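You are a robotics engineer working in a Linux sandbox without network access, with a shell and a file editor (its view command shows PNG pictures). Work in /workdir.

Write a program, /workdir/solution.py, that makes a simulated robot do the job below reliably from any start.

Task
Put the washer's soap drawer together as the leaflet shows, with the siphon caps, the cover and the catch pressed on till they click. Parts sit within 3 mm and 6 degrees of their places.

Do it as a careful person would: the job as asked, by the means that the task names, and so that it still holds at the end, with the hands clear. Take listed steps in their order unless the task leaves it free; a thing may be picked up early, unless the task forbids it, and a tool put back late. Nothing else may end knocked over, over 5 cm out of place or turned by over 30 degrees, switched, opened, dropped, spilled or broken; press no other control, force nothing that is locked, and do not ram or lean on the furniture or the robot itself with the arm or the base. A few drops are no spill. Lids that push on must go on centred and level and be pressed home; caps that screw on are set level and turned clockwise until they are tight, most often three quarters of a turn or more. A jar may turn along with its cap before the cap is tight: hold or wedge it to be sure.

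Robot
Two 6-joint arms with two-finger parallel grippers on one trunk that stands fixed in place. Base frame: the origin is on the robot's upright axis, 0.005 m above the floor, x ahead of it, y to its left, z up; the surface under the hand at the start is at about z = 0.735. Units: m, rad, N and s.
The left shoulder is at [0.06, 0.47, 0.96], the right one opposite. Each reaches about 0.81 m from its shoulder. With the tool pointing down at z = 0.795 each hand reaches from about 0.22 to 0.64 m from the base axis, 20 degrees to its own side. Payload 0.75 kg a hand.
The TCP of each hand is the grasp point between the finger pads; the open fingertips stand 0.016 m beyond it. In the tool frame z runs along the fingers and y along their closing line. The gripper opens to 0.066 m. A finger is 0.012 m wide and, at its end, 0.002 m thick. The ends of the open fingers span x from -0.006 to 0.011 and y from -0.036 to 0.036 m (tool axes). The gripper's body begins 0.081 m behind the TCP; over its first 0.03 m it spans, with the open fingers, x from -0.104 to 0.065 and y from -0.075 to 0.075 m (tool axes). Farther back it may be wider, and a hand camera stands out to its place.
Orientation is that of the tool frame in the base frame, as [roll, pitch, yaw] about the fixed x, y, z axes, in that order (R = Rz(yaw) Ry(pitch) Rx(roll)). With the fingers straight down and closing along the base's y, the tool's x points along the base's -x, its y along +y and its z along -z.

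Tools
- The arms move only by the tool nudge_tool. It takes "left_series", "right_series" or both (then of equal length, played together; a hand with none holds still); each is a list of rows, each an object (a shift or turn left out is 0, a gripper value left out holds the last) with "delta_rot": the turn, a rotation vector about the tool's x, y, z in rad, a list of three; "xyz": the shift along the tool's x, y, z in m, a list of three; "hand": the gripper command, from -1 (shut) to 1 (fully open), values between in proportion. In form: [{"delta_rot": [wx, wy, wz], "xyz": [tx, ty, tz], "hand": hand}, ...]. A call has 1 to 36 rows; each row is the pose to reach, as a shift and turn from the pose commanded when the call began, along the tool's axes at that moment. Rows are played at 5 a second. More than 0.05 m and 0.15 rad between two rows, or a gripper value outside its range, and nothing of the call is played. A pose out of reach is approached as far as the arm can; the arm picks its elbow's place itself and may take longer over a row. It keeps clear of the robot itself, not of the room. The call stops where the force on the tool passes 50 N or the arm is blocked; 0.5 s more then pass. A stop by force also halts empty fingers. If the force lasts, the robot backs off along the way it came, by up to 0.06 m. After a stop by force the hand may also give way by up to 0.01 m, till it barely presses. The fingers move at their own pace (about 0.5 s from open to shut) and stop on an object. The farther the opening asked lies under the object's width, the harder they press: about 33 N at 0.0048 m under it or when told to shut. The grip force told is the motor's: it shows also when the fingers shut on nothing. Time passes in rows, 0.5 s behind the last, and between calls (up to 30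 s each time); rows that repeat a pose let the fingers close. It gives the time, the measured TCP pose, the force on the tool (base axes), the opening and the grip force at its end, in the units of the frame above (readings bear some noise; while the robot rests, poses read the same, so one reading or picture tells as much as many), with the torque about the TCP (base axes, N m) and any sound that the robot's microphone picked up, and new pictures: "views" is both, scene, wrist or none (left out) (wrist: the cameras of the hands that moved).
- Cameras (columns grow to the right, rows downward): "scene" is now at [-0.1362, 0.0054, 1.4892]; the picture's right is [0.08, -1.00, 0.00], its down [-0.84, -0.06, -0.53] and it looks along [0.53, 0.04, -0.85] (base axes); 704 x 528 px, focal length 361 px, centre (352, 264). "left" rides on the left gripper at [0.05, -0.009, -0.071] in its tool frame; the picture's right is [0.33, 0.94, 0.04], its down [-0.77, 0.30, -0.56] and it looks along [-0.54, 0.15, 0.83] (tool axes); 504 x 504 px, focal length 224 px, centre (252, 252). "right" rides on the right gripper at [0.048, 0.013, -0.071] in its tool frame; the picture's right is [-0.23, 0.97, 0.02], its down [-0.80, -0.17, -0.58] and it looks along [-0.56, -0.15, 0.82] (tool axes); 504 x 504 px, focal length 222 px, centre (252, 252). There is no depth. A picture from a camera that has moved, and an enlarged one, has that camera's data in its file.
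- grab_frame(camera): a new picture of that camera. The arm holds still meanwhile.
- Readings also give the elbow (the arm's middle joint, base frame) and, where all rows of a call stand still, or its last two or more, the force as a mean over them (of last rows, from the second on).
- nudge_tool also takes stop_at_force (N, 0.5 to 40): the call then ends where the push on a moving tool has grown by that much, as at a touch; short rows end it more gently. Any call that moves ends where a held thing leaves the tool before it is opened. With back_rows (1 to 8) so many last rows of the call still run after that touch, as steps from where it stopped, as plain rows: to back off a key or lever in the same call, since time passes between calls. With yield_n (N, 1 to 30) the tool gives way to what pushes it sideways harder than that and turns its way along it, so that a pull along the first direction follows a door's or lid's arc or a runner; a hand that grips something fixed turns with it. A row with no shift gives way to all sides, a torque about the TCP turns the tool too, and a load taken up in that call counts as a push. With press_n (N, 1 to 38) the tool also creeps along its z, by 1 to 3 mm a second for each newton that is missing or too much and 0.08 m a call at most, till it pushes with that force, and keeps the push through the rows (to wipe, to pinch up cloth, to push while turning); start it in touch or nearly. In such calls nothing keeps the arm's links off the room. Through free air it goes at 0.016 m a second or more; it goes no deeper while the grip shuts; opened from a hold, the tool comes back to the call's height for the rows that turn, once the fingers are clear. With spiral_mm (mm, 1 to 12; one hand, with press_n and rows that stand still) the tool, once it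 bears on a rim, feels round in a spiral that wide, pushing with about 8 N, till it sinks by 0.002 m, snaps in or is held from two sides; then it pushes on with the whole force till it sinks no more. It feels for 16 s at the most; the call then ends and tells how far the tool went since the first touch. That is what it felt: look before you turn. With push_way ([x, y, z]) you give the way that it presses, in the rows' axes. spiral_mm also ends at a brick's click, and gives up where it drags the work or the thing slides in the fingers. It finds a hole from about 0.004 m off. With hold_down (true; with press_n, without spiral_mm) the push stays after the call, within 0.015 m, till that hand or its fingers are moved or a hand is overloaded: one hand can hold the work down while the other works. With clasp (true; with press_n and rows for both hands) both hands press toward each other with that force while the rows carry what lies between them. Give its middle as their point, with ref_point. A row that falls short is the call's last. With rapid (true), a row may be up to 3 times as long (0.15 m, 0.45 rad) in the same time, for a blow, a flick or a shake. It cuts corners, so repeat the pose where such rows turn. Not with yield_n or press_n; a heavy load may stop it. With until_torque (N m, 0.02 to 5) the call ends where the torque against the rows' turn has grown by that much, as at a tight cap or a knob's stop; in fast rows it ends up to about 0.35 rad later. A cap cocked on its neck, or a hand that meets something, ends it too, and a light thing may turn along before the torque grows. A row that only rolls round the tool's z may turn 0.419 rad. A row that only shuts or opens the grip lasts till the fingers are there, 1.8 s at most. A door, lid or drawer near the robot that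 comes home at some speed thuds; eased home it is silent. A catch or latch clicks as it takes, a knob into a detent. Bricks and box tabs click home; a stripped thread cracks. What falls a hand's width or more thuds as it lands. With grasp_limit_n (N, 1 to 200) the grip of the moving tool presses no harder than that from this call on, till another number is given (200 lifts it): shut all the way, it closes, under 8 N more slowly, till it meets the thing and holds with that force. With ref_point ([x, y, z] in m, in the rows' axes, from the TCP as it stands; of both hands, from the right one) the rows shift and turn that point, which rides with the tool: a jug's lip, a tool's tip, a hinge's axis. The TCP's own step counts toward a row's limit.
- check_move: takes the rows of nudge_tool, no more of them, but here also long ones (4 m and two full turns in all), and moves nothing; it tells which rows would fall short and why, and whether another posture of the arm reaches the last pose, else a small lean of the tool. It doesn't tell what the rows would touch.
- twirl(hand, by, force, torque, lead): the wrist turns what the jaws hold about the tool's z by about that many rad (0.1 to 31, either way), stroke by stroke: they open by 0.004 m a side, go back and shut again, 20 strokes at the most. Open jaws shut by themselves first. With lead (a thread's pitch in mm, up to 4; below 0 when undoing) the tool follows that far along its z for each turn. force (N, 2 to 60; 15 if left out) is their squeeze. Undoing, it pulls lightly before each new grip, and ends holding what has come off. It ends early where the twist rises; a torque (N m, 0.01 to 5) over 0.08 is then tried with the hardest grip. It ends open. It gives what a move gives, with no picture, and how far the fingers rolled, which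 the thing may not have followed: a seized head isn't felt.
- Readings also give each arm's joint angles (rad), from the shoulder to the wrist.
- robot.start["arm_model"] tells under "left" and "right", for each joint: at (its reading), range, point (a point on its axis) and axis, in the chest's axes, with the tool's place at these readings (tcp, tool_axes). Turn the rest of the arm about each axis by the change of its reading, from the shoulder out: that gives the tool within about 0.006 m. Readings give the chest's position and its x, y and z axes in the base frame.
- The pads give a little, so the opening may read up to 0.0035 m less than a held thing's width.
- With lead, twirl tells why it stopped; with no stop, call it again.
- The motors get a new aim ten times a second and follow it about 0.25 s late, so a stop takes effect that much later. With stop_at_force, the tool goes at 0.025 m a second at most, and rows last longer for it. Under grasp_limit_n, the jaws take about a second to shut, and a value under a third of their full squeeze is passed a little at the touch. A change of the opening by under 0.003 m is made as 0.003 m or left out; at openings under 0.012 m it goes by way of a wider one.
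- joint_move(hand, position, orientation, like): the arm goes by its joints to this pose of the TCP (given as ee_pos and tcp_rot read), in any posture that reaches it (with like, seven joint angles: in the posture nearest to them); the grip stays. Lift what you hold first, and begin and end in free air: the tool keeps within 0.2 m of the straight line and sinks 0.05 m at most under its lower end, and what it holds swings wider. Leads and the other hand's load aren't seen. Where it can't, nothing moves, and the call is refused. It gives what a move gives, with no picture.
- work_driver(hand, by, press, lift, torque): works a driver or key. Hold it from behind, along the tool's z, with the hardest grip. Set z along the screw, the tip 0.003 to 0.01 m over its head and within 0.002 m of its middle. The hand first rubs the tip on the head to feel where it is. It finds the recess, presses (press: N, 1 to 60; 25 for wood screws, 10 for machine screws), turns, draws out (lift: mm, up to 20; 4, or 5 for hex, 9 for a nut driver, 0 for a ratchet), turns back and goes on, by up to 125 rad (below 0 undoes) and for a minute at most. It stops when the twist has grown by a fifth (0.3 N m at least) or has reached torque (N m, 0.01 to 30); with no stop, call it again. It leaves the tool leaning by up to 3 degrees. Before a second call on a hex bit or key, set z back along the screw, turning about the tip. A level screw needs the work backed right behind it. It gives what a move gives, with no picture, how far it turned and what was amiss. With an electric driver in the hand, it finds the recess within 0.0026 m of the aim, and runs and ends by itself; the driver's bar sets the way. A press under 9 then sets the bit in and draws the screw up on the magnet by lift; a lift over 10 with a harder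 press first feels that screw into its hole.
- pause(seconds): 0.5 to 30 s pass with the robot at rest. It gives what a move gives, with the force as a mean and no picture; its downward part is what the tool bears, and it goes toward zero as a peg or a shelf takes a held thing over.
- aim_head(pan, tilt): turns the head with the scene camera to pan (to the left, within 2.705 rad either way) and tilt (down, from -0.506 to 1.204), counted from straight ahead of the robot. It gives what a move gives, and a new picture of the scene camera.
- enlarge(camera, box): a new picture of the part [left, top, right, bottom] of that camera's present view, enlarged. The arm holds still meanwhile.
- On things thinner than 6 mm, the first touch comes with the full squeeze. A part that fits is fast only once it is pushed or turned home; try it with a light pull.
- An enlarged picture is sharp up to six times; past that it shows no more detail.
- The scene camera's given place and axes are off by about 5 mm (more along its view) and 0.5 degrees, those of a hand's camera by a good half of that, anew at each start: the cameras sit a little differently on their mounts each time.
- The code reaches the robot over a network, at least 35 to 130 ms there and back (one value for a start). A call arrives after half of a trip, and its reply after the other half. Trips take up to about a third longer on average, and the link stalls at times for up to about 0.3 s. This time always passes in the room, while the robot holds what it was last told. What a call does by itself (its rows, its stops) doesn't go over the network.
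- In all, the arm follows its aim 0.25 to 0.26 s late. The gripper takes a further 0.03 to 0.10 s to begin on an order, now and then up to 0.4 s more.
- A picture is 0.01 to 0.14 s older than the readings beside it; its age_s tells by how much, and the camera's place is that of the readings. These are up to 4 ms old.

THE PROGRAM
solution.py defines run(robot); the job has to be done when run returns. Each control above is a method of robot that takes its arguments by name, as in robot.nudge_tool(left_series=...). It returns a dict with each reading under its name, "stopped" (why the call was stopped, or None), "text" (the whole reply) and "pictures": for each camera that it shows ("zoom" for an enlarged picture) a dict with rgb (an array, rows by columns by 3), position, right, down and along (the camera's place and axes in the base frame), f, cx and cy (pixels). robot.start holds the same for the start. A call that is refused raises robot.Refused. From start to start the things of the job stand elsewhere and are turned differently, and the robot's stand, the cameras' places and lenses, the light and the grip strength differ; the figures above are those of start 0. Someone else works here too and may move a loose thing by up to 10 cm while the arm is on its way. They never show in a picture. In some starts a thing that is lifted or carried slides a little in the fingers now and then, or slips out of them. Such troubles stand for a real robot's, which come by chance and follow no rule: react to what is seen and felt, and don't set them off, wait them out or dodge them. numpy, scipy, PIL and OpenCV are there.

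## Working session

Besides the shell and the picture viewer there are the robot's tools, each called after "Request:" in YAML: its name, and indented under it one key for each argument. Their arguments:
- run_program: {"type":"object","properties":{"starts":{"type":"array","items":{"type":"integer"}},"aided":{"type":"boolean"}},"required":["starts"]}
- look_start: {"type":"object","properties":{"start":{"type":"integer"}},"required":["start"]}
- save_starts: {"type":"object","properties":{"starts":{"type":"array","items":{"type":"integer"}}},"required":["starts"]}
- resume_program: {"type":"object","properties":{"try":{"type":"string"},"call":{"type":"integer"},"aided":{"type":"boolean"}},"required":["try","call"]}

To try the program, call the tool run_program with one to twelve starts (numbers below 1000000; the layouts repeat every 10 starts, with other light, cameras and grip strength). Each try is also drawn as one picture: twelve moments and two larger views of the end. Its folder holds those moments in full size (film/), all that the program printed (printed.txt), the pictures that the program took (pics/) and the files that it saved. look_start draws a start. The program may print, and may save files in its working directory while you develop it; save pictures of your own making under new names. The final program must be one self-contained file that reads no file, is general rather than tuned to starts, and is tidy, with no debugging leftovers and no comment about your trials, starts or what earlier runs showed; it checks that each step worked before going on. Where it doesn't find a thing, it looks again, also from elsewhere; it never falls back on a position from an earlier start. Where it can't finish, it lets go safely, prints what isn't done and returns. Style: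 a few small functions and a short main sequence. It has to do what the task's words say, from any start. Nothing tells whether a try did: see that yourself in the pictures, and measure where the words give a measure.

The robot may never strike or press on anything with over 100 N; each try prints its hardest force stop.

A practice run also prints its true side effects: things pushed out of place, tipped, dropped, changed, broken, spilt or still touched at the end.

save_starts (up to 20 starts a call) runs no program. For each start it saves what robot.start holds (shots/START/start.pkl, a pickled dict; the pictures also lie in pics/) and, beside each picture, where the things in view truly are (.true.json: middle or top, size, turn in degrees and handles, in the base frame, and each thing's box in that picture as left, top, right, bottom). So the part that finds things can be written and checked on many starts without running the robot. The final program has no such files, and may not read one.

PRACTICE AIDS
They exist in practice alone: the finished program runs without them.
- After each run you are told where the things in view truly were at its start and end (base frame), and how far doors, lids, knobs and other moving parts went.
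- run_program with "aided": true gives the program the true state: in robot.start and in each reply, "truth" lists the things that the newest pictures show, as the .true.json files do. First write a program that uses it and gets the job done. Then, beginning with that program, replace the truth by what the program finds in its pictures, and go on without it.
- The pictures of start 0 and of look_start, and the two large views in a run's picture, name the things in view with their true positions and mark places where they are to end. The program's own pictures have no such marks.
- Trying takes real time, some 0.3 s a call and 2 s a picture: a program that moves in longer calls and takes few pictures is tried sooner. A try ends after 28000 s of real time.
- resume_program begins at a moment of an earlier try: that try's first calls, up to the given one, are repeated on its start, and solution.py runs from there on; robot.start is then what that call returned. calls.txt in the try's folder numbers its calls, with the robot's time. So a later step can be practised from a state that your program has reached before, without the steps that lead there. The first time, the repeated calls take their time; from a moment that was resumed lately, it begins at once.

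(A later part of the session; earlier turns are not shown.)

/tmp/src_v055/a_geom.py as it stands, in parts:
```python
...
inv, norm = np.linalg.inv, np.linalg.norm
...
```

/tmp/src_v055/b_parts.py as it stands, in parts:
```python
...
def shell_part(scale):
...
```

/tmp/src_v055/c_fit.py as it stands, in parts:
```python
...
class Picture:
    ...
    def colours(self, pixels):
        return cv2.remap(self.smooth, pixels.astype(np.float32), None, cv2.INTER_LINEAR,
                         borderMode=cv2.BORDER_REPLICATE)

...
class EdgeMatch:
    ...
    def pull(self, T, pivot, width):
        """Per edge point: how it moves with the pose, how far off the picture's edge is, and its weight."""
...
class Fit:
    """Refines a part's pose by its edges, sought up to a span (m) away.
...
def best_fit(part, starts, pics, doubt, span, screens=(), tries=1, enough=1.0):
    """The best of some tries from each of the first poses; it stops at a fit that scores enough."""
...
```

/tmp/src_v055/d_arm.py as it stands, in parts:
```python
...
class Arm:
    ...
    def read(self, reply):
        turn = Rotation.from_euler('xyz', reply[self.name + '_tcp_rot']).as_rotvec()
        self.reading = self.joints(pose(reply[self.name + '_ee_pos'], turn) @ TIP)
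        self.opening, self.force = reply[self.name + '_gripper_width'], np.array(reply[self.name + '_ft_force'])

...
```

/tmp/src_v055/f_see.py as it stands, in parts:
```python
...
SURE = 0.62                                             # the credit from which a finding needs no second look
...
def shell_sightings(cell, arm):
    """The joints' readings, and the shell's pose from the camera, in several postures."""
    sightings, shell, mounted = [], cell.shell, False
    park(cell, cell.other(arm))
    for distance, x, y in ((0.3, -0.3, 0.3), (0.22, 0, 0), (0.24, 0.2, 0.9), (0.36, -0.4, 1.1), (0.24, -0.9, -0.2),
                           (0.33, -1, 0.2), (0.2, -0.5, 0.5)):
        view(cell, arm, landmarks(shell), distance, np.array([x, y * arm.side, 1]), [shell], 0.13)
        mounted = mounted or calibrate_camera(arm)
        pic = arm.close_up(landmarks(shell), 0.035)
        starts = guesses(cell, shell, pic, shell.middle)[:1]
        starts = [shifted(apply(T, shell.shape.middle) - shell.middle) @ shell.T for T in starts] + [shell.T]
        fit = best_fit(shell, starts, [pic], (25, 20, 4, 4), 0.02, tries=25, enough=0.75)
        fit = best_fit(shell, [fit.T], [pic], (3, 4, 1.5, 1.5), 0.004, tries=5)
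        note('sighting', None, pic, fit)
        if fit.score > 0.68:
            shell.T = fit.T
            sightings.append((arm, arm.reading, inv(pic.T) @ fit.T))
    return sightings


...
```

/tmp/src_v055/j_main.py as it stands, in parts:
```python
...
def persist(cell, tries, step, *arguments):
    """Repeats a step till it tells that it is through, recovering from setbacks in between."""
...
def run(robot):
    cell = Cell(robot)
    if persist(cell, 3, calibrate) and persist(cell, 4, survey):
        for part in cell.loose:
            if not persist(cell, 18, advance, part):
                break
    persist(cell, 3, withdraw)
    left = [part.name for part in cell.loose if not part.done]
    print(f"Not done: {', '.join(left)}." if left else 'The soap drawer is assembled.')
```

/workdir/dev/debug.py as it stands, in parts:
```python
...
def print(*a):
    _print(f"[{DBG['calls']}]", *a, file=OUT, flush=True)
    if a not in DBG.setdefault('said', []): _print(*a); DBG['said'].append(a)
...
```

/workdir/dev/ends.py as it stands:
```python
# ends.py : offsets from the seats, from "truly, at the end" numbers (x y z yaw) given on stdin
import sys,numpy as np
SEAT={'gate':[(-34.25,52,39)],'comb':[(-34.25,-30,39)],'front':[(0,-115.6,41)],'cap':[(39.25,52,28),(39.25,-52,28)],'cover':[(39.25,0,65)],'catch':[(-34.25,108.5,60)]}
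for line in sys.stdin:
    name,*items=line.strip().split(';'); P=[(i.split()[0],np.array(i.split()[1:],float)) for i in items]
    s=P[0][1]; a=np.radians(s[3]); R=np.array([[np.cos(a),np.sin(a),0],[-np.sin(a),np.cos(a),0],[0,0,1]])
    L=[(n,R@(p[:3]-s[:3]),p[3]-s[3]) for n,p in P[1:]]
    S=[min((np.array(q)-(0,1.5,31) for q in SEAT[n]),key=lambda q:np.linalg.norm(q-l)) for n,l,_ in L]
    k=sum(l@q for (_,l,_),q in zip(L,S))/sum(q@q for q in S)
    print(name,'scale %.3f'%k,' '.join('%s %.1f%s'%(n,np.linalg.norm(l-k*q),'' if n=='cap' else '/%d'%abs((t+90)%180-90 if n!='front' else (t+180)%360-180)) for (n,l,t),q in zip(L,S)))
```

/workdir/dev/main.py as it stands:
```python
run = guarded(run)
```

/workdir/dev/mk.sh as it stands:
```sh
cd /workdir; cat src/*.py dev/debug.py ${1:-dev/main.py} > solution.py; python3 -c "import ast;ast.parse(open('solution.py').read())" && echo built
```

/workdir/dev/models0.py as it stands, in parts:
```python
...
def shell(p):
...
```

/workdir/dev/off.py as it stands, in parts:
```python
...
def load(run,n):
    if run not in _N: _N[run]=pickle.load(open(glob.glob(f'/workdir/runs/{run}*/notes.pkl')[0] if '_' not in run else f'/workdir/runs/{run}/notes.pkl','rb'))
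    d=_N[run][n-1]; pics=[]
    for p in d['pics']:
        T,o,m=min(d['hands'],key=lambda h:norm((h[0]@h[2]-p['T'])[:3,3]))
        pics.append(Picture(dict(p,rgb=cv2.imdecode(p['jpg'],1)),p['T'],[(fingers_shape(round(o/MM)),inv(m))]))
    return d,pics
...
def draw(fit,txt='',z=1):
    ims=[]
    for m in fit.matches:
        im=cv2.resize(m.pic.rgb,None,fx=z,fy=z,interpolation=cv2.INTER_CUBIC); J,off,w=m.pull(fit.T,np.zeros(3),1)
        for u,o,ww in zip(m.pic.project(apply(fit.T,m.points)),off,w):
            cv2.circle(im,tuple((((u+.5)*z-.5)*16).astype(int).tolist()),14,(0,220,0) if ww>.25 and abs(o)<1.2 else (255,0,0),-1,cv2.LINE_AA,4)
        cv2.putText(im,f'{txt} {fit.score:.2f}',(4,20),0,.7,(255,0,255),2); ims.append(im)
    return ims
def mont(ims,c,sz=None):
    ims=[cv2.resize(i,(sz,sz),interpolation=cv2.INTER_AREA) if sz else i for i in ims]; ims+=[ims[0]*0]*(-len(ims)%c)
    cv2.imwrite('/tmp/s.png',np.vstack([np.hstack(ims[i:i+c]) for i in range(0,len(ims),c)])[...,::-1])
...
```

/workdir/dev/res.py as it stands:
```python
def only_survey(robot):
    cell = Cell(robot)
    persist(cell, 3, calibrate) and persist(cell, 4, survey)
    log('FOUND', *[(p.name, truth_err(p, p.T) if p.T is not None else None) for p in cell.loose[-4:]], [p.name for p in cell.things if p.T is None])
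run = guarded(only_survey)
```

View /tmp/s.png

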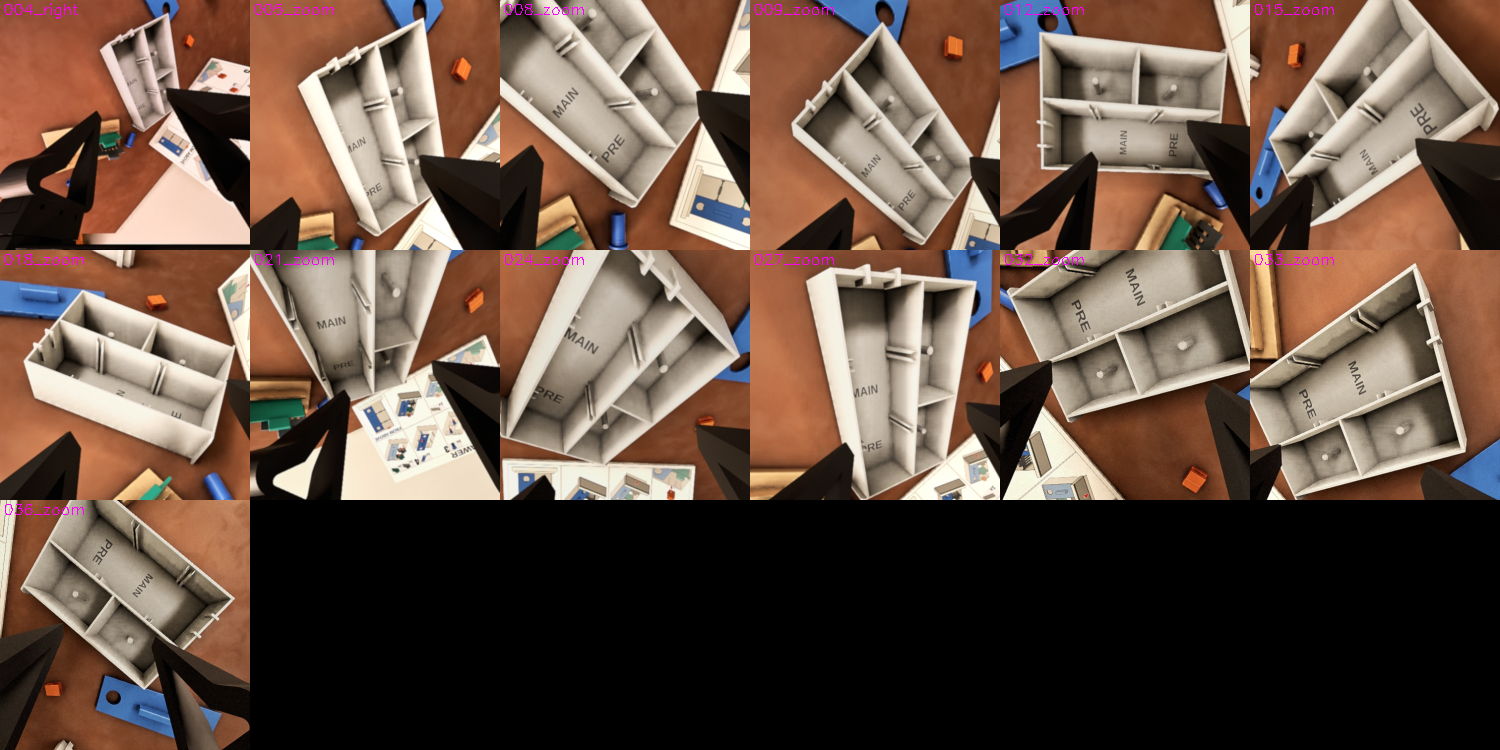

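```bash
cd /workdir && cat runs/060_start222227/calls.txt | awk '{printf "%s:%s ", $1, substr($4,1,4)}' ; echo; sh dev/mk.sh dev/res.py
```

```text
1:nudg 2:nudg 3:grab 4:enla 5:nudg 6:enla 7:enla 8:nudg 9:enla 10:nudg 11:enla 12:nudg 13:enla 14:nudg 15:enla 16:nudg 17:enla 18:nudg 19:enla 20:nudg 21:nudg 22:enla 23:enla 24:nudg 25:enla 26:nudg 27:enla 28:nudg 29:enla 30:nudg 31:enla 32:nudg 33:enla 34:nudg 35:nudg 36:enla 37:nudg 38:nudg 39:grab 40:enla 41:nudg 42:enla 43:enla 44:nudg 45:enla 46:nudg 47:enla 48:nudg 49:enla 50:nudg 51:enla 52:nudg 53:enla 54:nudg 55:enla 56:nudg 57:nudg 58:nudg 59:enla 60:enla 61:nudg 62:enla 63:nudg 64:enla 65:nudg 66:enla 67:nudg 68:enla 69:nudg 70:enla 71:nudg 72:enla 73:nudg 74:nudg 75:grab 76:enla 77:nudg 78:enla 79:enla 80:nudg 81:enla 82:nudg 83:enla 84:nudg 85:enla 86:nudg 87:enla 88:nudg 89:enla 90:nudg 91:enla 92:nudg 93:nudg 94:enla 95:enla 96:nudg 97:enla 98:nudg 99:enla 100:nudg 101:enla 102:nudg 103:enla 104:nudg 105:enla 106:nudg 107:enla 108:nudg 
built
```

Request:
run_program:
  starts: [222227]
  aided: true

```text
start 222227: the program ran to its end; ended at 401 s after 108 calls; force stops 0; side effects: none; picture: runs/061_start222227/film.png
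truly, at the start (base frame, m): soap drawer shell middle [0.549, -0.011, 0.781], turned 69.0 degrees; liquid gate middle [0.544, -0.208, 0.796], turned 44.0 degrees; powder comb middle [0.58, -0.234, 0.796], turned 33.0 degrees; drawer front middle [0.464, 0.357, 0.791], turned 150.0 degrees; siphon cap middle [0.577, -0.396, 0.76], turned -116.0 degrees; siphon cap middle [0.651, -0.177, 0.76], turned 49.0 degrees; softener cover middle [0.401, 0.153, 0.762], turned 93.0 degrees; drawer catch middle [0.599, 0.19, 0.755], turned 114.0 degrees; slotted board middle [0.536, -0.259, 0.762], turned -136.0 degrees
truly, at the end (base frame, m): soap drawer shell middle [0.549, -0.011, 0.781], turned 69.0 degrees; powder comb middle [0.58, -0.234, 0.796], turned 33.0 degrees; drawer front middle [0.464, 0.357, 0.791], turned 150.0 degrees; siphon cap middle [0.577, -0.396, 0.76], turned -116.0 degrees; siphon cap middle [0.651, -0.177, 0.76], turned 49.0 degrees; softener cover middle [0.401, 0.153, 0.762], turned 93.0 degrees; drawer catch middle [0.599, 0.19, 0.755], turned 114.0 degrees; slotted board middle [0.536, -0.259, 0.762], turned -136.0 degrees; leaflet middle [0.837, 0.059, 0.881], turned -88.0 degrees
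Setback: the shell did not show well enough.
```

```bash
cd /workdir && cp /tmp/solution_v055.py solution.py; head -42 runs/061_start222227/out.txt | cut -c1-170; ls runs/061_start222227
```

```text
[4] #1 identify shell 0.67/995 err[-10  -8  12] yaw 67/69 tilt 2/0 0.669 
[6] #2 fingers  0.86/132  [ 0.94 -1.75 -0.02]
[7] #3 sighting  0.66/983 
[9] #4 sighting  0.71/827 
[11] #5 sighting  0.68/883 
[13] #6 sighting  0.66/972 
[15] #7 sighting  0.62/875 
[17] #8 sighting  0.68/1080 
[19] #9 sighting  0.65/982 
[22] #10 fingers  0.77/148  [-2.93  0.99  2.05]
[23] #11 sighting  0.85/970 
[25] #12 sighting  0.83/832 
[27] #13 sighting  0.92/980 
[29] #14 sighting  0.92/1077 
[31] #15 sighting  0.77/772 
[33] #16 sighting  0.75/1079 
[36] #17 sighting  0.84/996 
[36] Setback: the shell did not show well enough.
[40] #18 identify shell 0.69/993 err[-9 -9  9] yaw 67/69 tilt 3/0 0.687 
[42] #19 fingers  0.88/129  [-0.01  0.    0.02]
[43] #20 sighting  0.66/997 
[45] #21 sighting  0.73/836 
[47] #22 sighting  0.68/899 
[49] #23 sighting  0.66/967 
[51] #24 sighting  0.61/873 
[53] #25 sighting  0.67/1085 
[55] #26 sighting  0.64/988 
[59] #27 fingers  0.78/143  [-0.01  0.02 -0.13]
[60] #28 sighting  0.86/902 
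[62] #29 sighting  0.85/834 
[64] #30 sighting  0.89/840 
[66] #31 sighting  0.92/1074 
[68] #32 sighting  0.80/906 
[70] #33 sighting  0.78/960 
[72] #34 sighting  0.84/997 
[72] Setback: the shell did not show well enough.
[76] #35 identify shell 0.71/974 err[-8 -7 13] yaw 67/69 tilt 2/0 0.692 
[78] #36 fingers  0.86/130  [-0.  0. -0.]
[79] #37 sighting  0.67/982 
[81] #38 sighting  0.71/820 
[83] #39 sighting  0.69/893 
[85] #40 sighting  0.66/1013 
calls.txt
film
film.png
moves.pkl
n
notes.pkl
out.txt
pics
printed.txt
solution.py
```

```bash
cd /workdir && cat > /tmp/an3.py <<'EOF'
exec(open('/workdir/dev/off.py').read())
ims=[]
sh=shell_part(1.0)
for n in (3,6,7,9):
    d,pics=load('061_start222227',n); p=pics[0]; f0=p.f; c0=p.centre.copy()
    T=d['T'] if 'T' in d else d['fit']
    out=[]
    for k in (.94,.97,1,1.03,1.06):
        p.f=f0*k; f=best_fit(sh,[T],[p],(10,14,3,3),.008,tries=4); out.append(f.score)
    p.f=f0
    print(n,np.array(out),'f',f0)
    if n in (3,7): ims+=draw(Fit(sh,T,[p],(1,1,1,1),.002),z=1.5)
mont(ims,2)
EOF
python3 /tmp/an3.py
```

```text
3 [0.48 0.6  0.66 0.59 0.49] f 398.2
6 [0.57 0.63 0.66 0.59 0.57] f 511.5
7 [0.38 0.53 0.62 0.58 0.45] f 273.3
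9 [0.35 0.51 0.63 0.52 0.45] f 384.5
```

View /tmp/s.png

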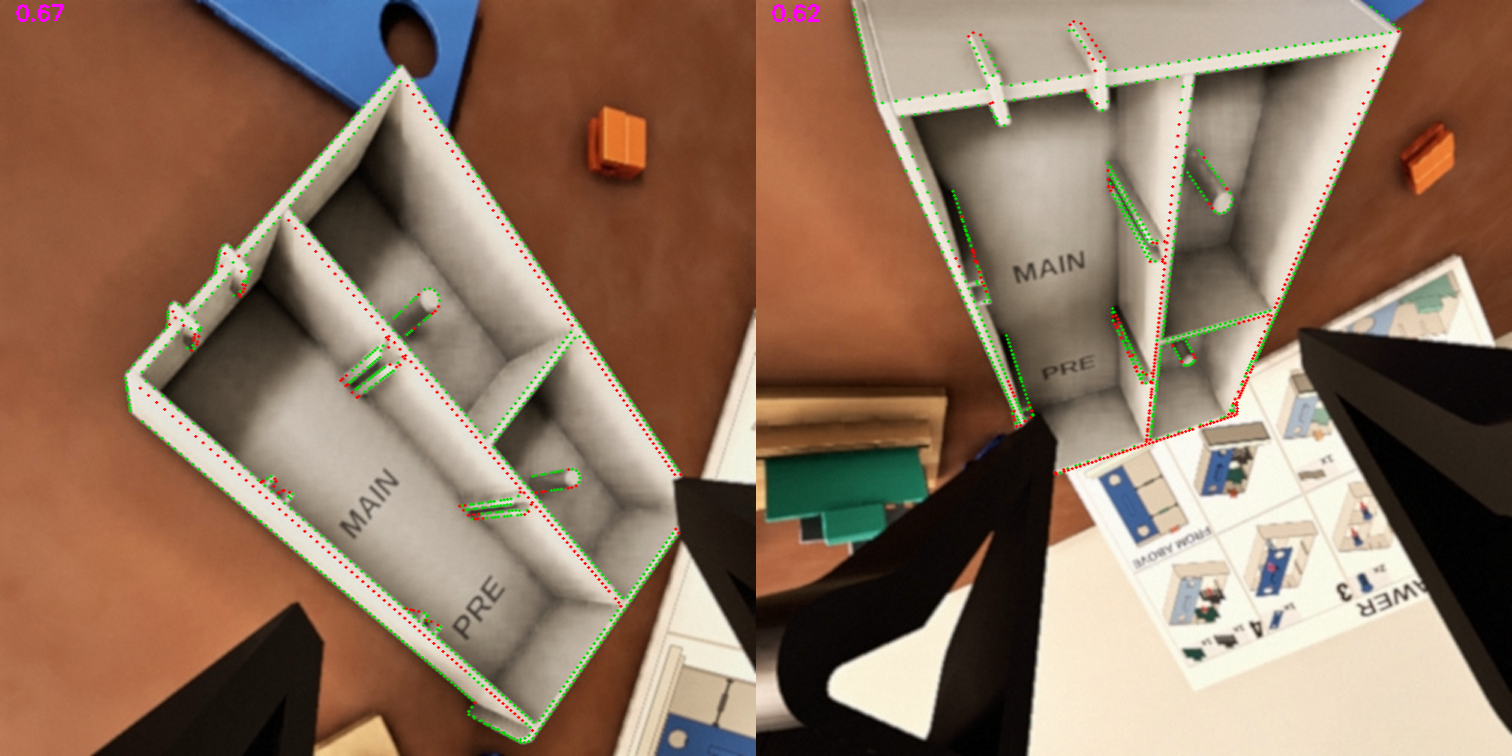

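```bash
cd /workdir && ls -d runs/*/notes.pkl | sed 's/runs.//;s/_start.*//' | uniq -c | tail -14 | tr '\n' ' '; cat > /tmp/an4.py <<'EOF'
exec(open('/workdir/dev/off.py').read())
sh=shell_part(1.0)
def row(run,n):
    d,pics=load(run,n); p=pics[0]; f=Fit(sh,d['T'],[p],(1,1,1,1),.002); m=f.matches[0]
    J,off,w=m.pull(f.T,np.zeros(3),1); ok=(w>.25)&(abs(off)<1.2)
    c=p.colours(m.pixels[:,None])[:,0]; lo=p.smooth.min(axis=2)
    return f.score,np.median(c[~ok],axis=0),np.percentile(c[~ok].min(1),[25,75]),np.percentile(c.min(1),[50,90,99]),np.percentile(lo,[90,99,99.9]),m.glare.mean()
for n in (3,4,5,6,7,8,9,11,15): print(n,*row('061_start222227',n))
R=[]
for f in sorted(glob.glob('runs/*/out.txt')):
    import re
    s=[float(x) for x in re.findall(r'sighting  (\d\.\d+)',open(f).read())][:14]
    if len(s)==14 and int(f[5:8])>=30: R+=[(np.median(s[:7]),f[5:-8],0),(np.median(s[7:]),f[5:-8],1)]
print(len(R),[(float(a),b,c) for a,b,c in sorted(R)[:8]])
EOF
python3 /tmp/an4.py
```

```text
     10 033      10 038      10 039      10 040       4 042      12 043       1 044      12 045       2 047      12 049       1 051       2 052       1 054       1 061 3 0.6663824987509395 [229.19 223.25 212.4 ] [189.8  215.71] [148.98 214.7  217.78] [178.21 217.69 225.11] 0.0
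4 0.7097179166596811 [230.65 222.   208.68] [153.15 216.12] [152.1  214.42 220.59] [179.79 224.21 227.38] 0.0
5 0.674755435559407 [236.21 229.44 218.29] [199.92 221.39] [154.12 220.09 224.2 ] [188.48 221.68 225.23] 0.0
6 0.6579187032871129 [244.28 235.59 222.96] [209.63 231.41] [161.98 227.49 233.88] [217.21 233.5  240.3 ] 0.0
7 0.616316727807541 [226.28 216.1  201.21] [162.57 214.21] [149.28 210.27 225.04] [212.89 235.92 241.94] 0.0
8 0.6797350074468218 [225.32 216.16 202.41] [192.09 211.11] [144.6  206.69 216.99] [204.41 228.87 233.65] 0.0
9 0.650673539488876 [243.73 235.16 220.75] [196.71 229.42] [156.8  227.75 232.03] [221.15 240.83 243.77] 0.0
11 0.8531010930247229 [188.86 175.74 156.62] [106.95 216.76] [145.41 202.32 225.75] [167.89 230.4  238.18] 0.0
15 0.7586481533136148 [224.13 215.61 199.23] [170.47 207.7 ] [144.28 203.6  213.26] [209.35 224.17 228.84] 0.0
194 [(0.66, '061_start222227', 0), (0.72, '039_start62', 0), (0.73, '043_start89', 0), (0.74, '039_start55', 0), (0.74, '039_start69', 0), (0.75, '038_start178', 0), (0.75, '038_start55', 0), (0.75, '039_start178', 0)]
```

```bash
cd /workdir && python3 - <<'EOF'
def edit(p,a,b):
    s=open(p).read(); assert s.count(a)==1,a; open(p,'w').write(s.replace(a,b))
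edit('src/f_see.py','''    sightings, shell, mounted = [], cell.shell, False
''','''    sightings, scores, shell, mounted = [], [], cell.shell, False
''')
edit('src/f_see.py','''        if fit.score > 0.68:
            shell.T = fit.T
            sightings.append((arm, arm.reading, inv(pic.T) @ fit.T))
    return sightings
''','''        if fit.score > SURE:
            shell.T = fit.T
        sightings.append((arm, arm.reading, inv(pic.T) @ fit.T))
        scores.append(fit.score)
    least = np.clip(0.85 * max(scores), shell.least_score, 0.68)  # some cameras show fewer edges than others
    return [sighting for sighting, score in zip(sightings, scores) if score > least]
''')
edit('src/j_main.py','persist(cell, 3, calibrate)','persist(cell, 4, calibrate)')
EOF
sh dev/mk.sh; cat dev/odd.py | head -20
```

```text
built
# odd.py RUN : only the steps with setbacks or many sights, and the last true offsets
import sys,re,glob
for d in sum([sorted(glob.glob(f'/workdir/runs/{a}*')) for a in sys.argv[1:]],[]):
    steps=[['prep','[0]',0,'']];last={}
    for l in open(d+'/out.txt'):
        w=l.split()
        if len(w)<2: continue
        if w[1]=='STEP': steps.append([' '.join(w[2:]),w[0],0,''])
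        elif w[1]=='sight': steps[-1][2]+=1
        elif w[1]=='Setback:': steps[-1][3]+=' !'+re.sub(r'the (left|right) arm stopped: stopped in|\(\w+ hand\):| the','',' '+' '.join(w[2:]))[:44].strip()
        elif w[1]=='TOLD' and 'heard' in l and 'snap' not in l: steps[-1][3]+=' '+re.search(r"heard: ([^']*)",l)[1]
    print(d.split('/')[-1],steps[1][1] if len(steps)>1 else '',' | '.join(f'{n}{c}s{s}{t}' for n,c,s,t in steps if t or s>9)[:420])
```

Request:
run_program:
  starts: [222227]
  aided: true

```text
start 222227: the program ran to its end; ended at 1324 s after 636 calls; force stops 0; side effects: none; picture: runs/062_start222227/film.png
truly, at the start (base frame, m): soap drawer shell middle [0.549, -0.011, 0.781], turned 69.0 degrees; liquid gate middle [0.544, -0.208, 0.796], turned 44.0 degrees; powder comb middle [0.58, -0.234, 0.796], turned 33.0 degrees; drawer front middle [0.464, 0.357, 0.791], turned 150.0 degrees; siphon cap middle [0.577, -0.396, 0.76], turned -116.0 degrees; siphon cap middle [0.651, -0.177, 0.76], turned 49.0 degrees; softener cover middle [0.401, 0.153, 0.762], turned 93.0 degrees; drawer catch middle [0.599, 0.19, 0.755], turned 114.0 degrees; slotted board middle [0.536, -0.259, 0.762], turned -136.0 degrees
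truly, at the end (base frame, m): soap drawer shell middle [0.336, -0.036, 0.781], turned 101.0 degrees; liquid gate middle [0.291, -0.08, 0.79], turned -79.0 degrees; powder comb middle [0.374, -0.065, 0.79], turned 101.0 degrees; drawer front middle [0.456, -0.012, 0.791], turned 101.0 degrees; siphon cap middle [0.276, -0.005, 0.779], turned -58.0 degrees; siphon cap middle [0.383, 0.015, 0.779], turned -101.0 degrees; softener cover middle [0.33, 0.005, 0.817], turned -79.0 degrees; drawer catch middle [0.233, -0.092, 0.811], turned 101.0 degrees; slotted board middle [0.536, -0.259, 0.762], turned -136.0 degrees
Setback: the front does not lie as planned.
Setback: the shell is not where it was.
The soap drawer is assembled.
```

```bash
cd /workdir && sh dev/final.sh >/dev/null; f=runs/062_start222227/out.txt; grep calibrated $f; grep -oE 'measure shell [0-9.]+' $f | awk '{print $3}' | sort -n | tr '\n' ' '; echo; grep -oE 'measure front [0-9.]+' $f | awk '{print $3}' | tr '\n' ' '; echo; grep -B7 -A8 'shell is not where' $f | cut -c1-150
```

```text
[36] calibrated  [ 1.44  0.23 -0.2  -1.92 -1.18 -0.4  -0.33  0.28 -0.08  2.75  1.66  0.2 ] [ 1.05  0.55 -0.01  0.75  1.21] [0.36 1.15 1.39 1.31 1.1  0.66 0.49 1.36 1.09 0.99 0.87 0.66 2.48]
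0.51 0.64 0.65 0.66 0.66 0.66 0.67 0.67 0.68 0.68 0.68 0.68 0.69 0.69 0.69 0.69 0.69 0.69 0.70 0.70 0.70 0.70 0.70 0.71 0.72 0.72 0.72 0.72 0.72 0.73 0.73 0.73 0.73 0.74 0.74 0.74 0.75 0.75 0.75 0.75 0.76 0.77 0.77 0.77 0.78 0.79 0.80 0.80 0.81 0.81 0.81 0.82 0.82 0.83 0.83 0.83 0.84 0.85 0.85 0.89 
0.56 0.89 0.90 0.57 0.89 0.54 0.84 0.81 0.81 0.84 0.81 0.80 0.81 0.83 0.82 0.82 0.82 0.75 0.70 0.72 
[589] sight front right [ 0.5 -0.3 34.   0.9 -4.  -0.1] [ 3.1 -4.2 10.8] TRUE [-2.3 -1.7 31.4]
[592] STEP front
[592] station  0
[598] #220 measure shell 0.83/513 err[ 1  1 -1] yaw 99/99 tilt 1/0 moved [ 1.93 -3.55  0.25] [ 0.76 -0.68 -0.33]
[598] #221 measure front 0.82/289 err[2 3 0] yaw 99/99 tilt 3/4 moved [ 1.12 -1.52 32.8 ] [2.84 1.73 0.04]
[598] sight front left [ 0.7 -0.2 33.   1.2 -3.1  0. ] [ 1.9 -2.7 -1.1] TRUE [-2.3 -1.7 31.4]
[603] #222 measure shell 0.51/216 err[-2  2 -1] yaw 100/99 tilt 0/0 moved [-3.02  1.31  0.21] [-0.06  0.76  0.06]
[603] Setback: the shell is not where it was.
[603] STEP front
[607] #223 identify shell 0.44/452 err[7 5 1] yaw 100/99 tilt 1/0 0.431 
[608] #224 identify shell 0.44/370 err[58 15  3] yaw 100/99 tilt 2/0 0.428 
[609] #225 identify shell 0.34/318 err[181  53  -2] yaw 179/99 tilt 4/0 0.329 
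[612] #226 identify shell 0.69/444 err[ 0  2 -1] yaw 100/99 tilt 0/0 0.687 
[612] station  0
[615] #227 measure shell 0.71/528 err[ 0  3 -1] yaw 99/99 tilt 0/0 moved [0.63 1.15 0.98] [ 0.16 -0.2  -0.43]
[615] #228 measure front 0.75/259 err[ 1  5 -2] yaw 100/99 tilt 4/4 moved [ 1.   -1.16 31.41] [3.01 2.5  0.33]
```

```bash
cd /workdir && sh dev/final.sh && cp solution.py /tmp/solution_v063.py && rm -rf /tmp/src_v063 && cp -r src /tmp/src_v063 && df -h . | tail -1
```

```text
undefined set()
unused {'_', '__init__', 'run'}
unused attrs set()
lines 1758 long []
/dev/vda        252G   24G   58G  30% /
```

Request:
run_program:
  starts: [731900,48211,365472,910283,157394,624805,283116,479927,806538,39749,551257,693164]

```text
start 731900: the program ran to its end; ended at 960 s after 515 calls; force stops 0; side effects: none; picture: runs/063_start731900/film.png
truly, at the start (base frame, m): soap drawer shell middle [0.507, 0.119, 0.765], turned 96.0 degrees; liquid gate middle [0.471, -0.077, 0.779], turned 112.0 degrees; powder comb middle [0.505, -0.063, 0.779], turned 121.0 degrees; drawer front middle [0.575, 0.392, 0.774], turned -178.0 degrees; siphon cap middle [0.617, -0.292, 0.746], turned -49.0 degrees; siphon cap middle [0.703, -0.253, 0.746], turned -24.0 degrees; softener cover middle [0.507, 0.27, 0.748], turned -92.0 degrees; drawer catch middle [0.611, -0.035, 0.741], turned 48.0 degrees; slotted board middle [0.511, -0.102, 0.748], turned -68.0 degrees
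truly, at the end (base frame, m): soap drawer shell middle [0.327, 0.043, 0.765], turned 156.0 degrees; liquid gate middle [0.336, -0.015, 0.773], turned 156.0 degrees; powder comb middle [0.369, 0.057, 0.773], turned 156.0 degrees; drawer front middle [0.373, 0.145, 0.774], turned 156.0 degrees; siphon cap middle [0.313, 0.105, 0.763], turned -88.0 degrees; softener cover middle [0.293, 0.06, 0.798], turned 156.0 degrees; drawer catch middle [0.314, -0.063, 0.793], turned 155.0 degrees
The soap drawer is assembled.

start 48211: the program ran to its end; ended at 988 s after 558 calls; force stops 0; side effects: none; picture: runs/063_start48211/film.png
truly, at the start (base frame, m): soap drawer shell middle [0.475, -0.082, 0.766], turned 92.0 degrees; liquid gate middle [0.444, -0.232, 0.782], turned 91.0 degrees; powder comb middle [0.47, -0.257, 0.782], turned 85.0 degrees; drawer front middle [0.577, 0.315, 0.777], turned 89.0 degrees; siphon cap middle [0.497, -0.44, 0.745], turned 100.0 degrees; siphon cap middle [0.663, -0.324, 0.745], turned 46.0 degrees; softener cover middle [0.474, 0.117, 0.747], turned -111.0 degrees; drawer catch middle [0.578, -0.259, 0.741], turned -49.0 degrees; slotted board middle [0.46, -0.296, 0.747], turned -90.0 degrees
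truly, at the end (base frame, m): soap drawer shell middle [0.323, -0.048, 0.766], turned 93.0 degrees; liquid gate middle [0.272, -0.086, 0.776], turned 93.0 degrees; powder comb middle [0.357, -0.083, 0.776], turned 93.0 degrees; drawer front middle [0.446, -0.043, 0.777], turned 93.0 degrees; siphon cap middle [0.268, -0.009, 0.764], turned 66.0 degrees; softener cover middle [0.322, -0.006, 0.803], turned -87.0 degrees; drawer catch middle [0.213, -0.089, 0.797], turned 93.0 degrees; slotted board middle [0.46, -0.296, 0.747], turned -90.0 degrees
Setback: the catch does not lie as planned.
The soap drawer is assembled.

start 365472: the program ran to its end; ended at 937 s after 536 calls; force stops 0; side effects: none; picture: runs/063_start365472/film.png
truly, at the start (base frame, m): soap drawer shell middle [0.482, -0.026, 0.774], turned 94.0 degrees; liquid gate middle [0.409, -0.236, 0.79], turned 85.0 degrees; powder comb middle [0.469, -0.249, 0.79], turned 89.0 degrees; drawer front middle [0.67, 0.178, 0.785], turned -97.0 degrees; siphon cap middle [0.617, -0.355, 0.752], turned -87.0 degrees; siphon cap middle [0.511, -0.321, 0.761], turned 88.0 degrees; softener cover middle [0.406, 0.126, 0.755], turned 95.0 degrees; drawer catch middle [0.644, -0.123, 0.748], turned -175.0 degrees; slotted board middle [0.455, -0.291, 0.755], turned -93.0 degrees
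truly, at the end (base frame, m): soap drawer shell middle [0.346, -0.052, 0.774], turned 93.0 degrees; liquid gate middle [0.294, -0.091, 0.784], turned 93.0 degrees; powder comb middle [0.382, -0.087, 0.784], turned 93.0 degrees; drawer front middle [0.472, -0.047, 0.785], turned 93.0 degrees; siphon cap middle [0.29, -0.013, 0.772], turned -87.0 degrees; softener cover middle [0.346, -0.01, 0.812], turned 93.0 degrees; drawer catch middle [0.233, -0.095, 0.805], turned 91.0 degrees; slotted board middle [0.455, -0.291, 0.755], turned -93.0 degrees
The soap drawer is assembled.

start 910283: the program ran to its end; ended at 898 s after 480 calls; force stops 0; side effects: none; picture: runs/063_start910283/film.png
truly, at the start (base frame, m): soap drawer shell middle [0.419, 0.102, 0.766], turned -81.0 degrees; liquid gate middle [0.459, -0.048, 0.782], turned 109.0 degrees; powder comb middle [0.418, -0.072, 0.782], turned 96.0 degrees; drawer front middle [0.597, 0.518, 0.776], turned 18.0 degrees; siphon cap middle [0.724, -0.206, 0.745], turned -52.0 degrees; siphon cap middle [0.389, -0.288, 0.745], turned 22.0 degrees; softener cover middle [0.661, 0.262, 0.747], turned 73.0 degrees; drawer catch middle [0.533, -0.277, 0.74], turned 113.0 degrees; slotted board middle [0.454, -0.111, 0.747], turned -84.0 degrees
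truly, at the end (base frame, m): soap drawer shell middle [0.422, 0.099, 0.766], turned -81.0 degrees; liquid gate middle [0.47, 0.143, 0.775], turned 99.0 degrees; powder comb middle [0.384, 0.129, 0.775], turned 99.0 degrees; drawer front middle [0.3, 0.079, 0.776], turned -81.0 degrees; siphon cap middle [0.373, 0.049, 0.764], turned 170.0 degrees; softener cover middle [0.427, 0.058, 0.803], turned 99.0 degrees; drawer catch middle [0.529, 0.153, 0.797], turned -81.0 degrees
Setback: the catch is not where it was.
The soap drawer is assembled.

start 157394: the program ran to its end; ended at 1078 s after 605 calls; force stops 0; side effects: none; picture: runs/063_start157394/film.png
truly, at the start (base frame, m): soap drawer shell middle [0.421, 0.024, 0.778], turned 88.0 degrees; liquid gate middle [0.431, -0.17, 0.793], turned 108.0 degrees; powder comb middle [0.471, -0.147, 0.793], turned 115.0 degrees; drawer front middle [0.602, 0.305, 0.788], turned 108.0 degrees; siphon cap middle [0.403, -0.265, 0.762], turned -103.0 degrees; siphon cap middle [0.429, -0.081, 0.757], turned 105.0 degrees; softener cover middle [0.457, 0.323, 0.76], turned -30.0 degrees; drawer catch middle [0.607, -0.111, 0.753], turned 102.0 degrees; slotted board middle [0.46, -0.197, 0.76], turned -65.0 degrees
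truly, at the end (base frame, m): soap drawer shell middle [0.354, 0.021, 0.778], turned 117.0 degrees; liquid gate middle [0.324, -0.034, 0.787], turned 117.0 degrees; powder comb middle [0.398, 0.005, 0.787], turned 118.0 degrees; drawer front middle [0.46, 0.075, 0.788], turned 118.0 degrees; siphon cap middle [0.289, 0.033, 0.776], turned -63.0 degrees; softener cover middle [0.336, 0.057, 0.814], turned 117.0 degrees; drawer catch middle [0.273, -0.06, 0.808], turned 117.0 degrees; slotted board middle [0.459, -0.198, 0.76], turned -65.0 degrees
Setback: the shell is not where it was.
The soap drawer is assembled.

start 624805: the program ran to its end; ended at 961 s after 518 calls; force stops 0; side effects: none; picture: runs/063_start624805/film.png
truly, at the start (base frame, m): soap drawer shell middle [0.5, -0.073, 0.772], turned 68.0 degrees; liquid gate middle [0.338, -0.315, 0.786], turned -85.0 degrees; powder comb middle [0.414, -0.303, 0.786], turned 96.0 degrees; drawer front middle [0.528, 0.296, 0.782], turned 83.0 degrees; siphon cap middle [0.592, -0.257, 0.754], turned 6.0 degrees; siphon cap middle [0.591, -0.414, 0.754], turned -38.0 degrees; softener cover middle [0.565, 0.096, 0.756], turned -108.0 degrees; slotted board middle [0.39, -0.343, 0.756], turned -84.0 degrees
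truly, at the end (base frame, m): soap drawer shell middle [0.353, -0.057, 0.772], turned 157.0 degrees; liquid gate middle [0.364, -0.113, 0.781], turned -23.0 degrees; powder comb middle [0.395, -0.043, 0.781], turned -23.0 degrees; drawer front middle [0.396, 0.042, 0.782], turned 157.0 degrees; siphon cap middle [0.339, 0.003, 0.771], turned 138.0 degrees; softener cover middle [0.32, -0.042, 0.805], turned 157.0 degrees; drawer catch middle [0.343, -0.162, 0.8], turned -23.0 degrees; slotted board middle [0.39, -0.343, 0.756], turned -84.0 degrees
Setback: the front does not lie as planned.
The soap drawer is assembled.

start 283116: the program ran to its end; ended at 1145 s after 638 calls; force stops 0; side effects: none; picture: runs/063_start283116/film.png
truly, at the start (base frame, m): soap drawer shell middle [0.486, -0.012, 0.762], turned -1.0 degrees; liquid gate middle [0.456, -0.308, 0.777], turned 98.0 degrees; powder comb middle [0.494, -0.285, 0.777], turned 87.0 degrees; drawer front middle [0.665, 0.259, 0.772], turned 77.0 degrees; siphon cap middle [0.383, -0.334, 0.743], turned -124.0 degrees; siphon cap middle [0.591, -0.286, 0.743], turned -142.0 degrees; softener cover middle [0.49, 0.295, 0.745], turned 138.0 degrees; drawer catch middle [0.502, -0.447, 0.738], turned -171.0 degrees; slotted board middle [0.5, -0.325, 0.745], turned -83.0 degrees
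truly, at the end (base frame, m): soap drawer shell middle [0.342, -0.077, 0.762], turned 30.0 degrees; liquid gate middle [0.289, -0.051, 0.771], turned 30.0 degrees; powder comb middle [0.329, -0.119, 0.771], turned -150.0 degrees; drawer front middle [0.399, -0.174, 0.772], turned 30.0 degrees; siphon cap middle [0.401, -0.102, 0.76], turned -42.0 degrees; softener cover middle [0.376, -0.059, 0.796], turned -150.0 degrees; drawer catch middle [0.261, -0.004, 0.79], turned 30.0 degrees; slotted board middle [0.5, -0.325, 0.745], turned -83.0 degrees
Setback: the rear cap does not let the fingers get around it.
The soap drawer is assembled.

start 479927: the program ran to its end; ended at 1060 s after 580 calls; force stops 0; side effects: none; picture: runs/063_start479927/film.png
truly, at the start (base frame, m): soap drawer shell middle [0.549, -0.011, 0.781], turned 69.0 degrees; liquid gate middle [0.544, -0.208, 0.796], turned 44.0 degrees; powder comb middle [0.58, -0.234, 0.796], turned 33.0 degrees; drawer front middle [0.464, 0.357, 0.791], turned 150.0 degrees; siphon cap middle [0.576, -0.377, 0.76], turned 81.0 degrees; siphon cap middle [0.655, -0.178, 0.76], turned 31.0 degrees; softener cover middle [0.401, 0.153, 0.762], turned 93.0 degrees; drawer catch middle [0.599, 0.19, 0.755], turned 114.0 degrees; slotted board middle [0.536, -0.259, 0.762], turned -136.0 degrees
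truly, at the end (base frame, m): soap drawer shell middle [0.403, -0.03, 0.781], turned 98.0 degrees; liquid gate middle [0.356, -0.073, 0.79], turned 98.0 degrees; powder comb middle [0.441, -0.061, 0.79], turned 98.0 degrees; drawer front middle [0.524, -0.015, 0.791], turned 98.0 degrees; siphon cap middle [0.345, 0.003, 0.779], turned -145.0 degrees; softener cover middle [0.399, 0.011, 0.817], turned -82.0 degrees; drawer catch middle [0.297, -0.081, 0.811], turned 98.0 degrees; slotted board middle [0.536, -0.259, 0.762], turned -136.0 degrees
The soap drawer is assembled.

start 806538: the program ran to its end; ended at 975 s after 525 calls; force stops 0; side effects: none; picture: runs/063_start806538/film.png
truly, at the start (base frame, m): soap drawer shell middle [0.548, 0.033, 0.771], turned 95.0 degrees; liquid gate middle [0.485, -0.208, 0.786], turned 101.0 degrees; powder comb middle [0.523, -0.202, 0.786], turned 99.0 degrees; drawer front middle [0.432, 0.297, 0.781], turned 15.0 degrees; siphon cap middle [0.584, -0.098, 0.749], turned 51.0 degrees; siphon cap middle [0.416, -0.272, 0.749], turned 179.0 degrees; softener cover middle [0.522, 0.171, 0.751], turned -84.0 degrees; drawer catch middle [0.398, -0.222, 0.745], turned 129.0 degrees; slotted board middle [0.524, -0.243, 0.751], turned -79.0 degrees
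truly, at the end (base frame, m): soap drawer shell middle [0.32, -0.023, 0.771], turned 96.0 degrees; liquid gate middle [0.27, -0.064, 0.78], turned 97.0 degrees; powder comb middle [0.356, -0.055, 0.78], turned 96.0 degrees; drawer front middle [0.443, -0.009, 0.781], turned 97.0 degrees; siphon cap middle [0.262, 0.013, 0.768], turned -37.0 degrees; softener cover middle [0.317, 0.019, 0.808], turned -84.0 degrees; drawer catch middle [0.211, -0.071, 0.801], turned 96.0 degrees; slotted board middle [0.522, -0.244, 0.751], turned -79.0 degrees
Setback: the gate does not lie as planned.
The soap drawer is assembled.

start 39749: the program ran to its end; ended at 1099 s after 602 calls; force stops 0; side effects: none; picture: runs/063_start39749/film.png
truly, at the start (base frame, m): soap drawer shell middle [0.438, -0.07, 0.774], turned 91.0 degrees; liquid gate middle [0.544, -0.312, 0.789], turned 80.0 degrees; powder comb middle [0.605, -0.323, 0.789], turned 80.0 degrees; drawer front middle [0.624, 0.291, 0.784], turned 7.0 degrees; siphon cap middle [0.636, -0.157, 0.753], turned 22.0 degrees; siphon cap middle [0.424, -0.463, 0.753], turned -48.0 degrees; softener cover middle [0.444, 0.092, 0.755], turned -92.0 degrees; drawer catch middle [0.598, -0.022, 0.748], turned -81.0 degrees; slotted board middle [0.567, -0.358, 0.755], turned -100.0 degrees
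truly, at the end (base frame, m): soap drawer shell middle [0.321, -0.078, 0.774], turned 90.0 degrees; liquid gate middle [0.268, -0.114, 0.783], turned -90.0 degrees; powder comb middle [0.353, -0.113, 0.783], turned 90.0 degrees; drawer front middle [0.443, -0.077, 0.784], turned 90.0 degrees; siphon cap middle [0.268, -0.037, 0.772], turned -79.0 degrees; softener cover middle [0.322, -0.037, 0.81], turned -90.0 degrees; drawer catch middle [0.209, -0.113, 0.804], turned -89.0 degrees; slotted board middle [0.566, -0.358, 0.755], turned -100.0 degrees
Setback: the front does not lie as planned.
The soap drawer is assembled.

start 551257: the program ran to its end; ended at 1362 s after 728 calls; force stops 0; side effects: none; picture: runs/063_start551257/film.png
truly, at the start (base frame, m): soap drawer shell middle [0.549, -0.011, 0.781], turned 69.0 degrees; liquid gate middle [0.544, -0.208, 0.796], turned 44.0 degrees; powder comb middle [0.58, -0.233, 0.796], turned 33.0 degrees; drawer front middle [0.464, 0.357, 0.791], turned 150.0 degrees; siphon cap middle [0.577, -0.365, 0.76], turned 80.0 degrees; siphon cap middle [0.652, -0.175, 0.76], turned 38.0 degrees; softener cover middle [0.401, 0.153, 0.762], turned 93.0 degrees; drawer catch middle [0.599, 0.19, 0.755], turned 114.0 degrees; slotted board middle [0.536, -0.259, 0.762], turned -136.0 degrees
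truly, at the end (base frame, m): soap drawer shell middle [0.401, -0.034, 0.781], turned 99.0 degrees; liquid gate middle [0.355, -0.077, 0.79], turned 99.0 degrees; powder comb middle [0.44, -0.064, 0.79], turned -81.0 degrees; drawer front middle [0.522, -0.014, 0.791], turned 99.0 degrees; siphon cap middle [0.343, -0.002, 0.779], turned 175.0 degrees; softener cover middle [0.396, 0.007, 0.817], turned -81.0 degrees; drawer catch middle [0.296, -0.087, 0.811], turned 99.0 degrees; slotted board middle [0.535, -0.259, 0.762], turned -136.0 degrees
Setback: the comb is not where it was.
Setback: the comb lies where no hand gets at it.
Setback: the gate does not lie as planned.
Setback: the catch does not lie as planned.
The soap drawer is assembled.

start 693164: the program ran to its end; ended at 1078 s after 568 calls; force stops 0; side effects: none; picture: runs/063_start693164/film.png
truly, at the start (base frame, m): soap drawer shell middle [0.421, 0.024, 0.778], turned 88.0 degrees; liquid gate middle [0.431, -0.17, 0.793], turned 108.0 degrees; powder comb middle [0.471, -0.147, 0.793], turned 115.0 degrees; drawer front middle [0.602, 0.305, 0.788], turned 108.0 degrees; siphon cap middle [0.406, -0.263, 0.762], turned -102.0 degrees; siphon cap middle [0.427, -0.079, 0.757], turned 108.0 degrees; softener cover middle [0.457, 0.323, 0.76], turned -30.0 degrees; drawer catch middle [0.607, -0.111, 0.753], turned 102.0 degrees; slotted board middle [0.46, -0.197, 0.76], turned -65.0 degrees; leaflet middle [0.803, 0.016, 0.889], turned -99.0 degrees
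truly, at the end (base frame, m): soap drawer shell middle [0.353, 0.03, 0.778], turned 116.0 degrees; liquid gate middle [0.322, -0.023, 0.787], turned 116.0 degrees; powder comb middle [0.397, 0.014, 0.787], turned 116.0 degrees; drawer front middle [0.46, 0.083, 0.788], turned 116.0 degrees; siphon cap middle [0.289, 0.043, 0.776], turned -76.0 degrees; softener cover middle [0.336, 0.067, 0.814], turned -64.0 degrees; drawer catch middle [0.271, -0.049, 0.808], turned -63.0 degrees; slotted board middle [0.459, -0.198, 0.76], turned -65.0 degrees
The soap drawer is assembled.
```

```bash
cd /workdir && cmp solution.py runs/063_start693164/solution.py && echo same && python3 dev/ends.py <<'EOF'
731900;shell 327 43 765 156;gate 336 -15 773 156;comb 369 57 773 156;front 373 145 774 156;cap 313 105 763 0;cover 293 60 798 156;catch 314 -63 793 155
48211;shell 323 -48 766 93;gate 272 -86 776 93;comb 357 -83 776 93;front 446 -43 777 93;cap 268 -9 764 0;cover 322 -6 803 -87;catch 213 -89 797 93
365472;shell 346 -52 774 93;gate 294 -91 784 93;comb 382 -87 784 93;front 472 -47 785 93;cap 290 -13 772 0;cover 346 -10 812 93;catch 233 -95 805 91
910283;shell 422 99 766 -81;gate 470 143 775 99;comb 384 129 775 99;front 300 79 776 -81;cap 373 49 764 0;cover 427 58 803 99;catch 529 153 797 -81
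157394;shell 354 21 778 117;gate 324 -34 787 117;comb 398 5 787 118;front 460 75 788 118;cap 289 33 776 0;cover 336 57 814 117;catch 273 -60 808 117
624805;shell 353 -57 772 157;gate 364 -113 781 -23;comb 395 -43 781 -23;front 396 42 782 157;cap 339 3 771 0;cover 320 -42 805 157;catch 343 -162 800 -23
283116;shell 342 -77 762 30;gate 289 -51 771 30;comb 329 -119 771 -150;front 399 -174 772 30;cap 401 -102 760 0;cover 376 -59 796 -150;catch 261 -4 790 30
479927;shell 403 -30 781 98;gate 356 -73 790 98;comb 441 -61 790 98;front 524 -15 791 98;cap 345 3 779 0;cover 399 11 817 -82;catch 297 -81 811 98
806538;shell 320 -23 771 96;gate 270 -64 780 97;comb 356 -55 780 96;front 443 -9 781 97;cap 262 13 768 0;cover 317 19 808 -84;catch 211 -71 801 96
39749;shell 321 -78 774 90;gate 268 -114 783 -90;comb 353 -113 783 90;front 443 -77 784 90;cap 268 -37 772 0;cover 322 -37 810 -90;catch 209 -113 804 -89
551257;shell 401 -34 781 99;gate 355 -77 790 99;comb 440 -64 790 -81;front 522 -14 791 99;cap 343 -2 779 0;cover 396 7 817 -81;catch 296 -87 811 99
693164;shell 353 30 778 116;gate 322 -23 787 116;comb 397 14 787 116;front 460 83 788 116;cap 289 43 776 0;cover 336 67 814 -64;catch 271 -49 808 -63
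EOF
python3 dev/caps.py 063 && python3 -c "
import cv2; i=cv2.imread('/tmp/s.png'); cv2.imwrite('/tmp/s.png',cv2.resize(i,None,fx=.8,fy=.8,interpolation=cv2.INTER_AREA))"
echo slips; for r in 057 058 059 060 063; do echo $r $(grep -l 'left the tool' runs/${r}_*/printed.txt | wc -l) $(cat runs/${r}_*/printed.txt | grep -c 'left the tool') noclick $(cat runs/${r}_*/printed.txt | grep -c 'not clicked') ok $(cat runs/${r}_*/printed.txt | grep -c 'is assembled'); done
```

```text
same
731900 scale 0.956 gate 1.5/0 comb 0.4/0 front 0.8/0 cap 1.0 cover 0.7/0 catch 1.5/1
48211 scale 1.051 gate 1.8/0 comb 2.0/0 front 1.5/0 cap 1.3 cover 1.5/0 catch 1.1/0
365472 scale 1.076 gate 1.6/0 comb 1.4/0 front 1.6/0 cap 1.4 cover 1.6/0 catch 0.3/2
910283 scale 1.060 gate 1.0/0 comb 1.1/0 front 1.1/0 cap 1.3 cover 1.0/0 catch 0.8/0
157394 scale 1.022 gate 0.9/0 comb 1.1/1 front 0.7/1 cap 1.4 cover 1.8/0 catch 0.7/0
624805 scale 0.934 gate 1.5/0 comb 2.0/0 front 1.8/0 cap 1.8 cover 1.4/0 catch 1.1/0
283116 scale 0.967 gate 1.3/0 comb 1.6/0 front 1.2/0 cap 1.2 cover 1.2/0 catch 0.6/0
479927 scale 1.045 gate 0.7/0 comb 0.8/0 front 2.1/0 cap 1.2 cover 0.5/0 catch 0.4/0
806538 scale 1.059 gate 1.0/1 comb 1.3/0 front 1.2/1 cap 0.5 cover 1.1/0 catch 0.7/0
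39749 scale 1.043 gate 0.8/0 comb 1.3/0 front 1.1/0 cap 1.2 cover 0.8/0 catch 0.9/1
551257 scale 1.045 gate 1.0/0 comb 1.1/0 front 1.0/0 cap 1.3 cover 0.5/0 catch 0.4/0
693164 scale 1.018 gate 1.2/0 comb 1.5/0 front 0.8/0 cap 1.2 cover 1.7/0 catch 0.8/1
slips
057 2 3 noclick 0 ok 12
058 2 2 noclick 0 ok 12
059 2 4 noclick 0 ok 12
060 1 1 noclick 0 ok 11
063 0 0 noclick 0 ok 12
```

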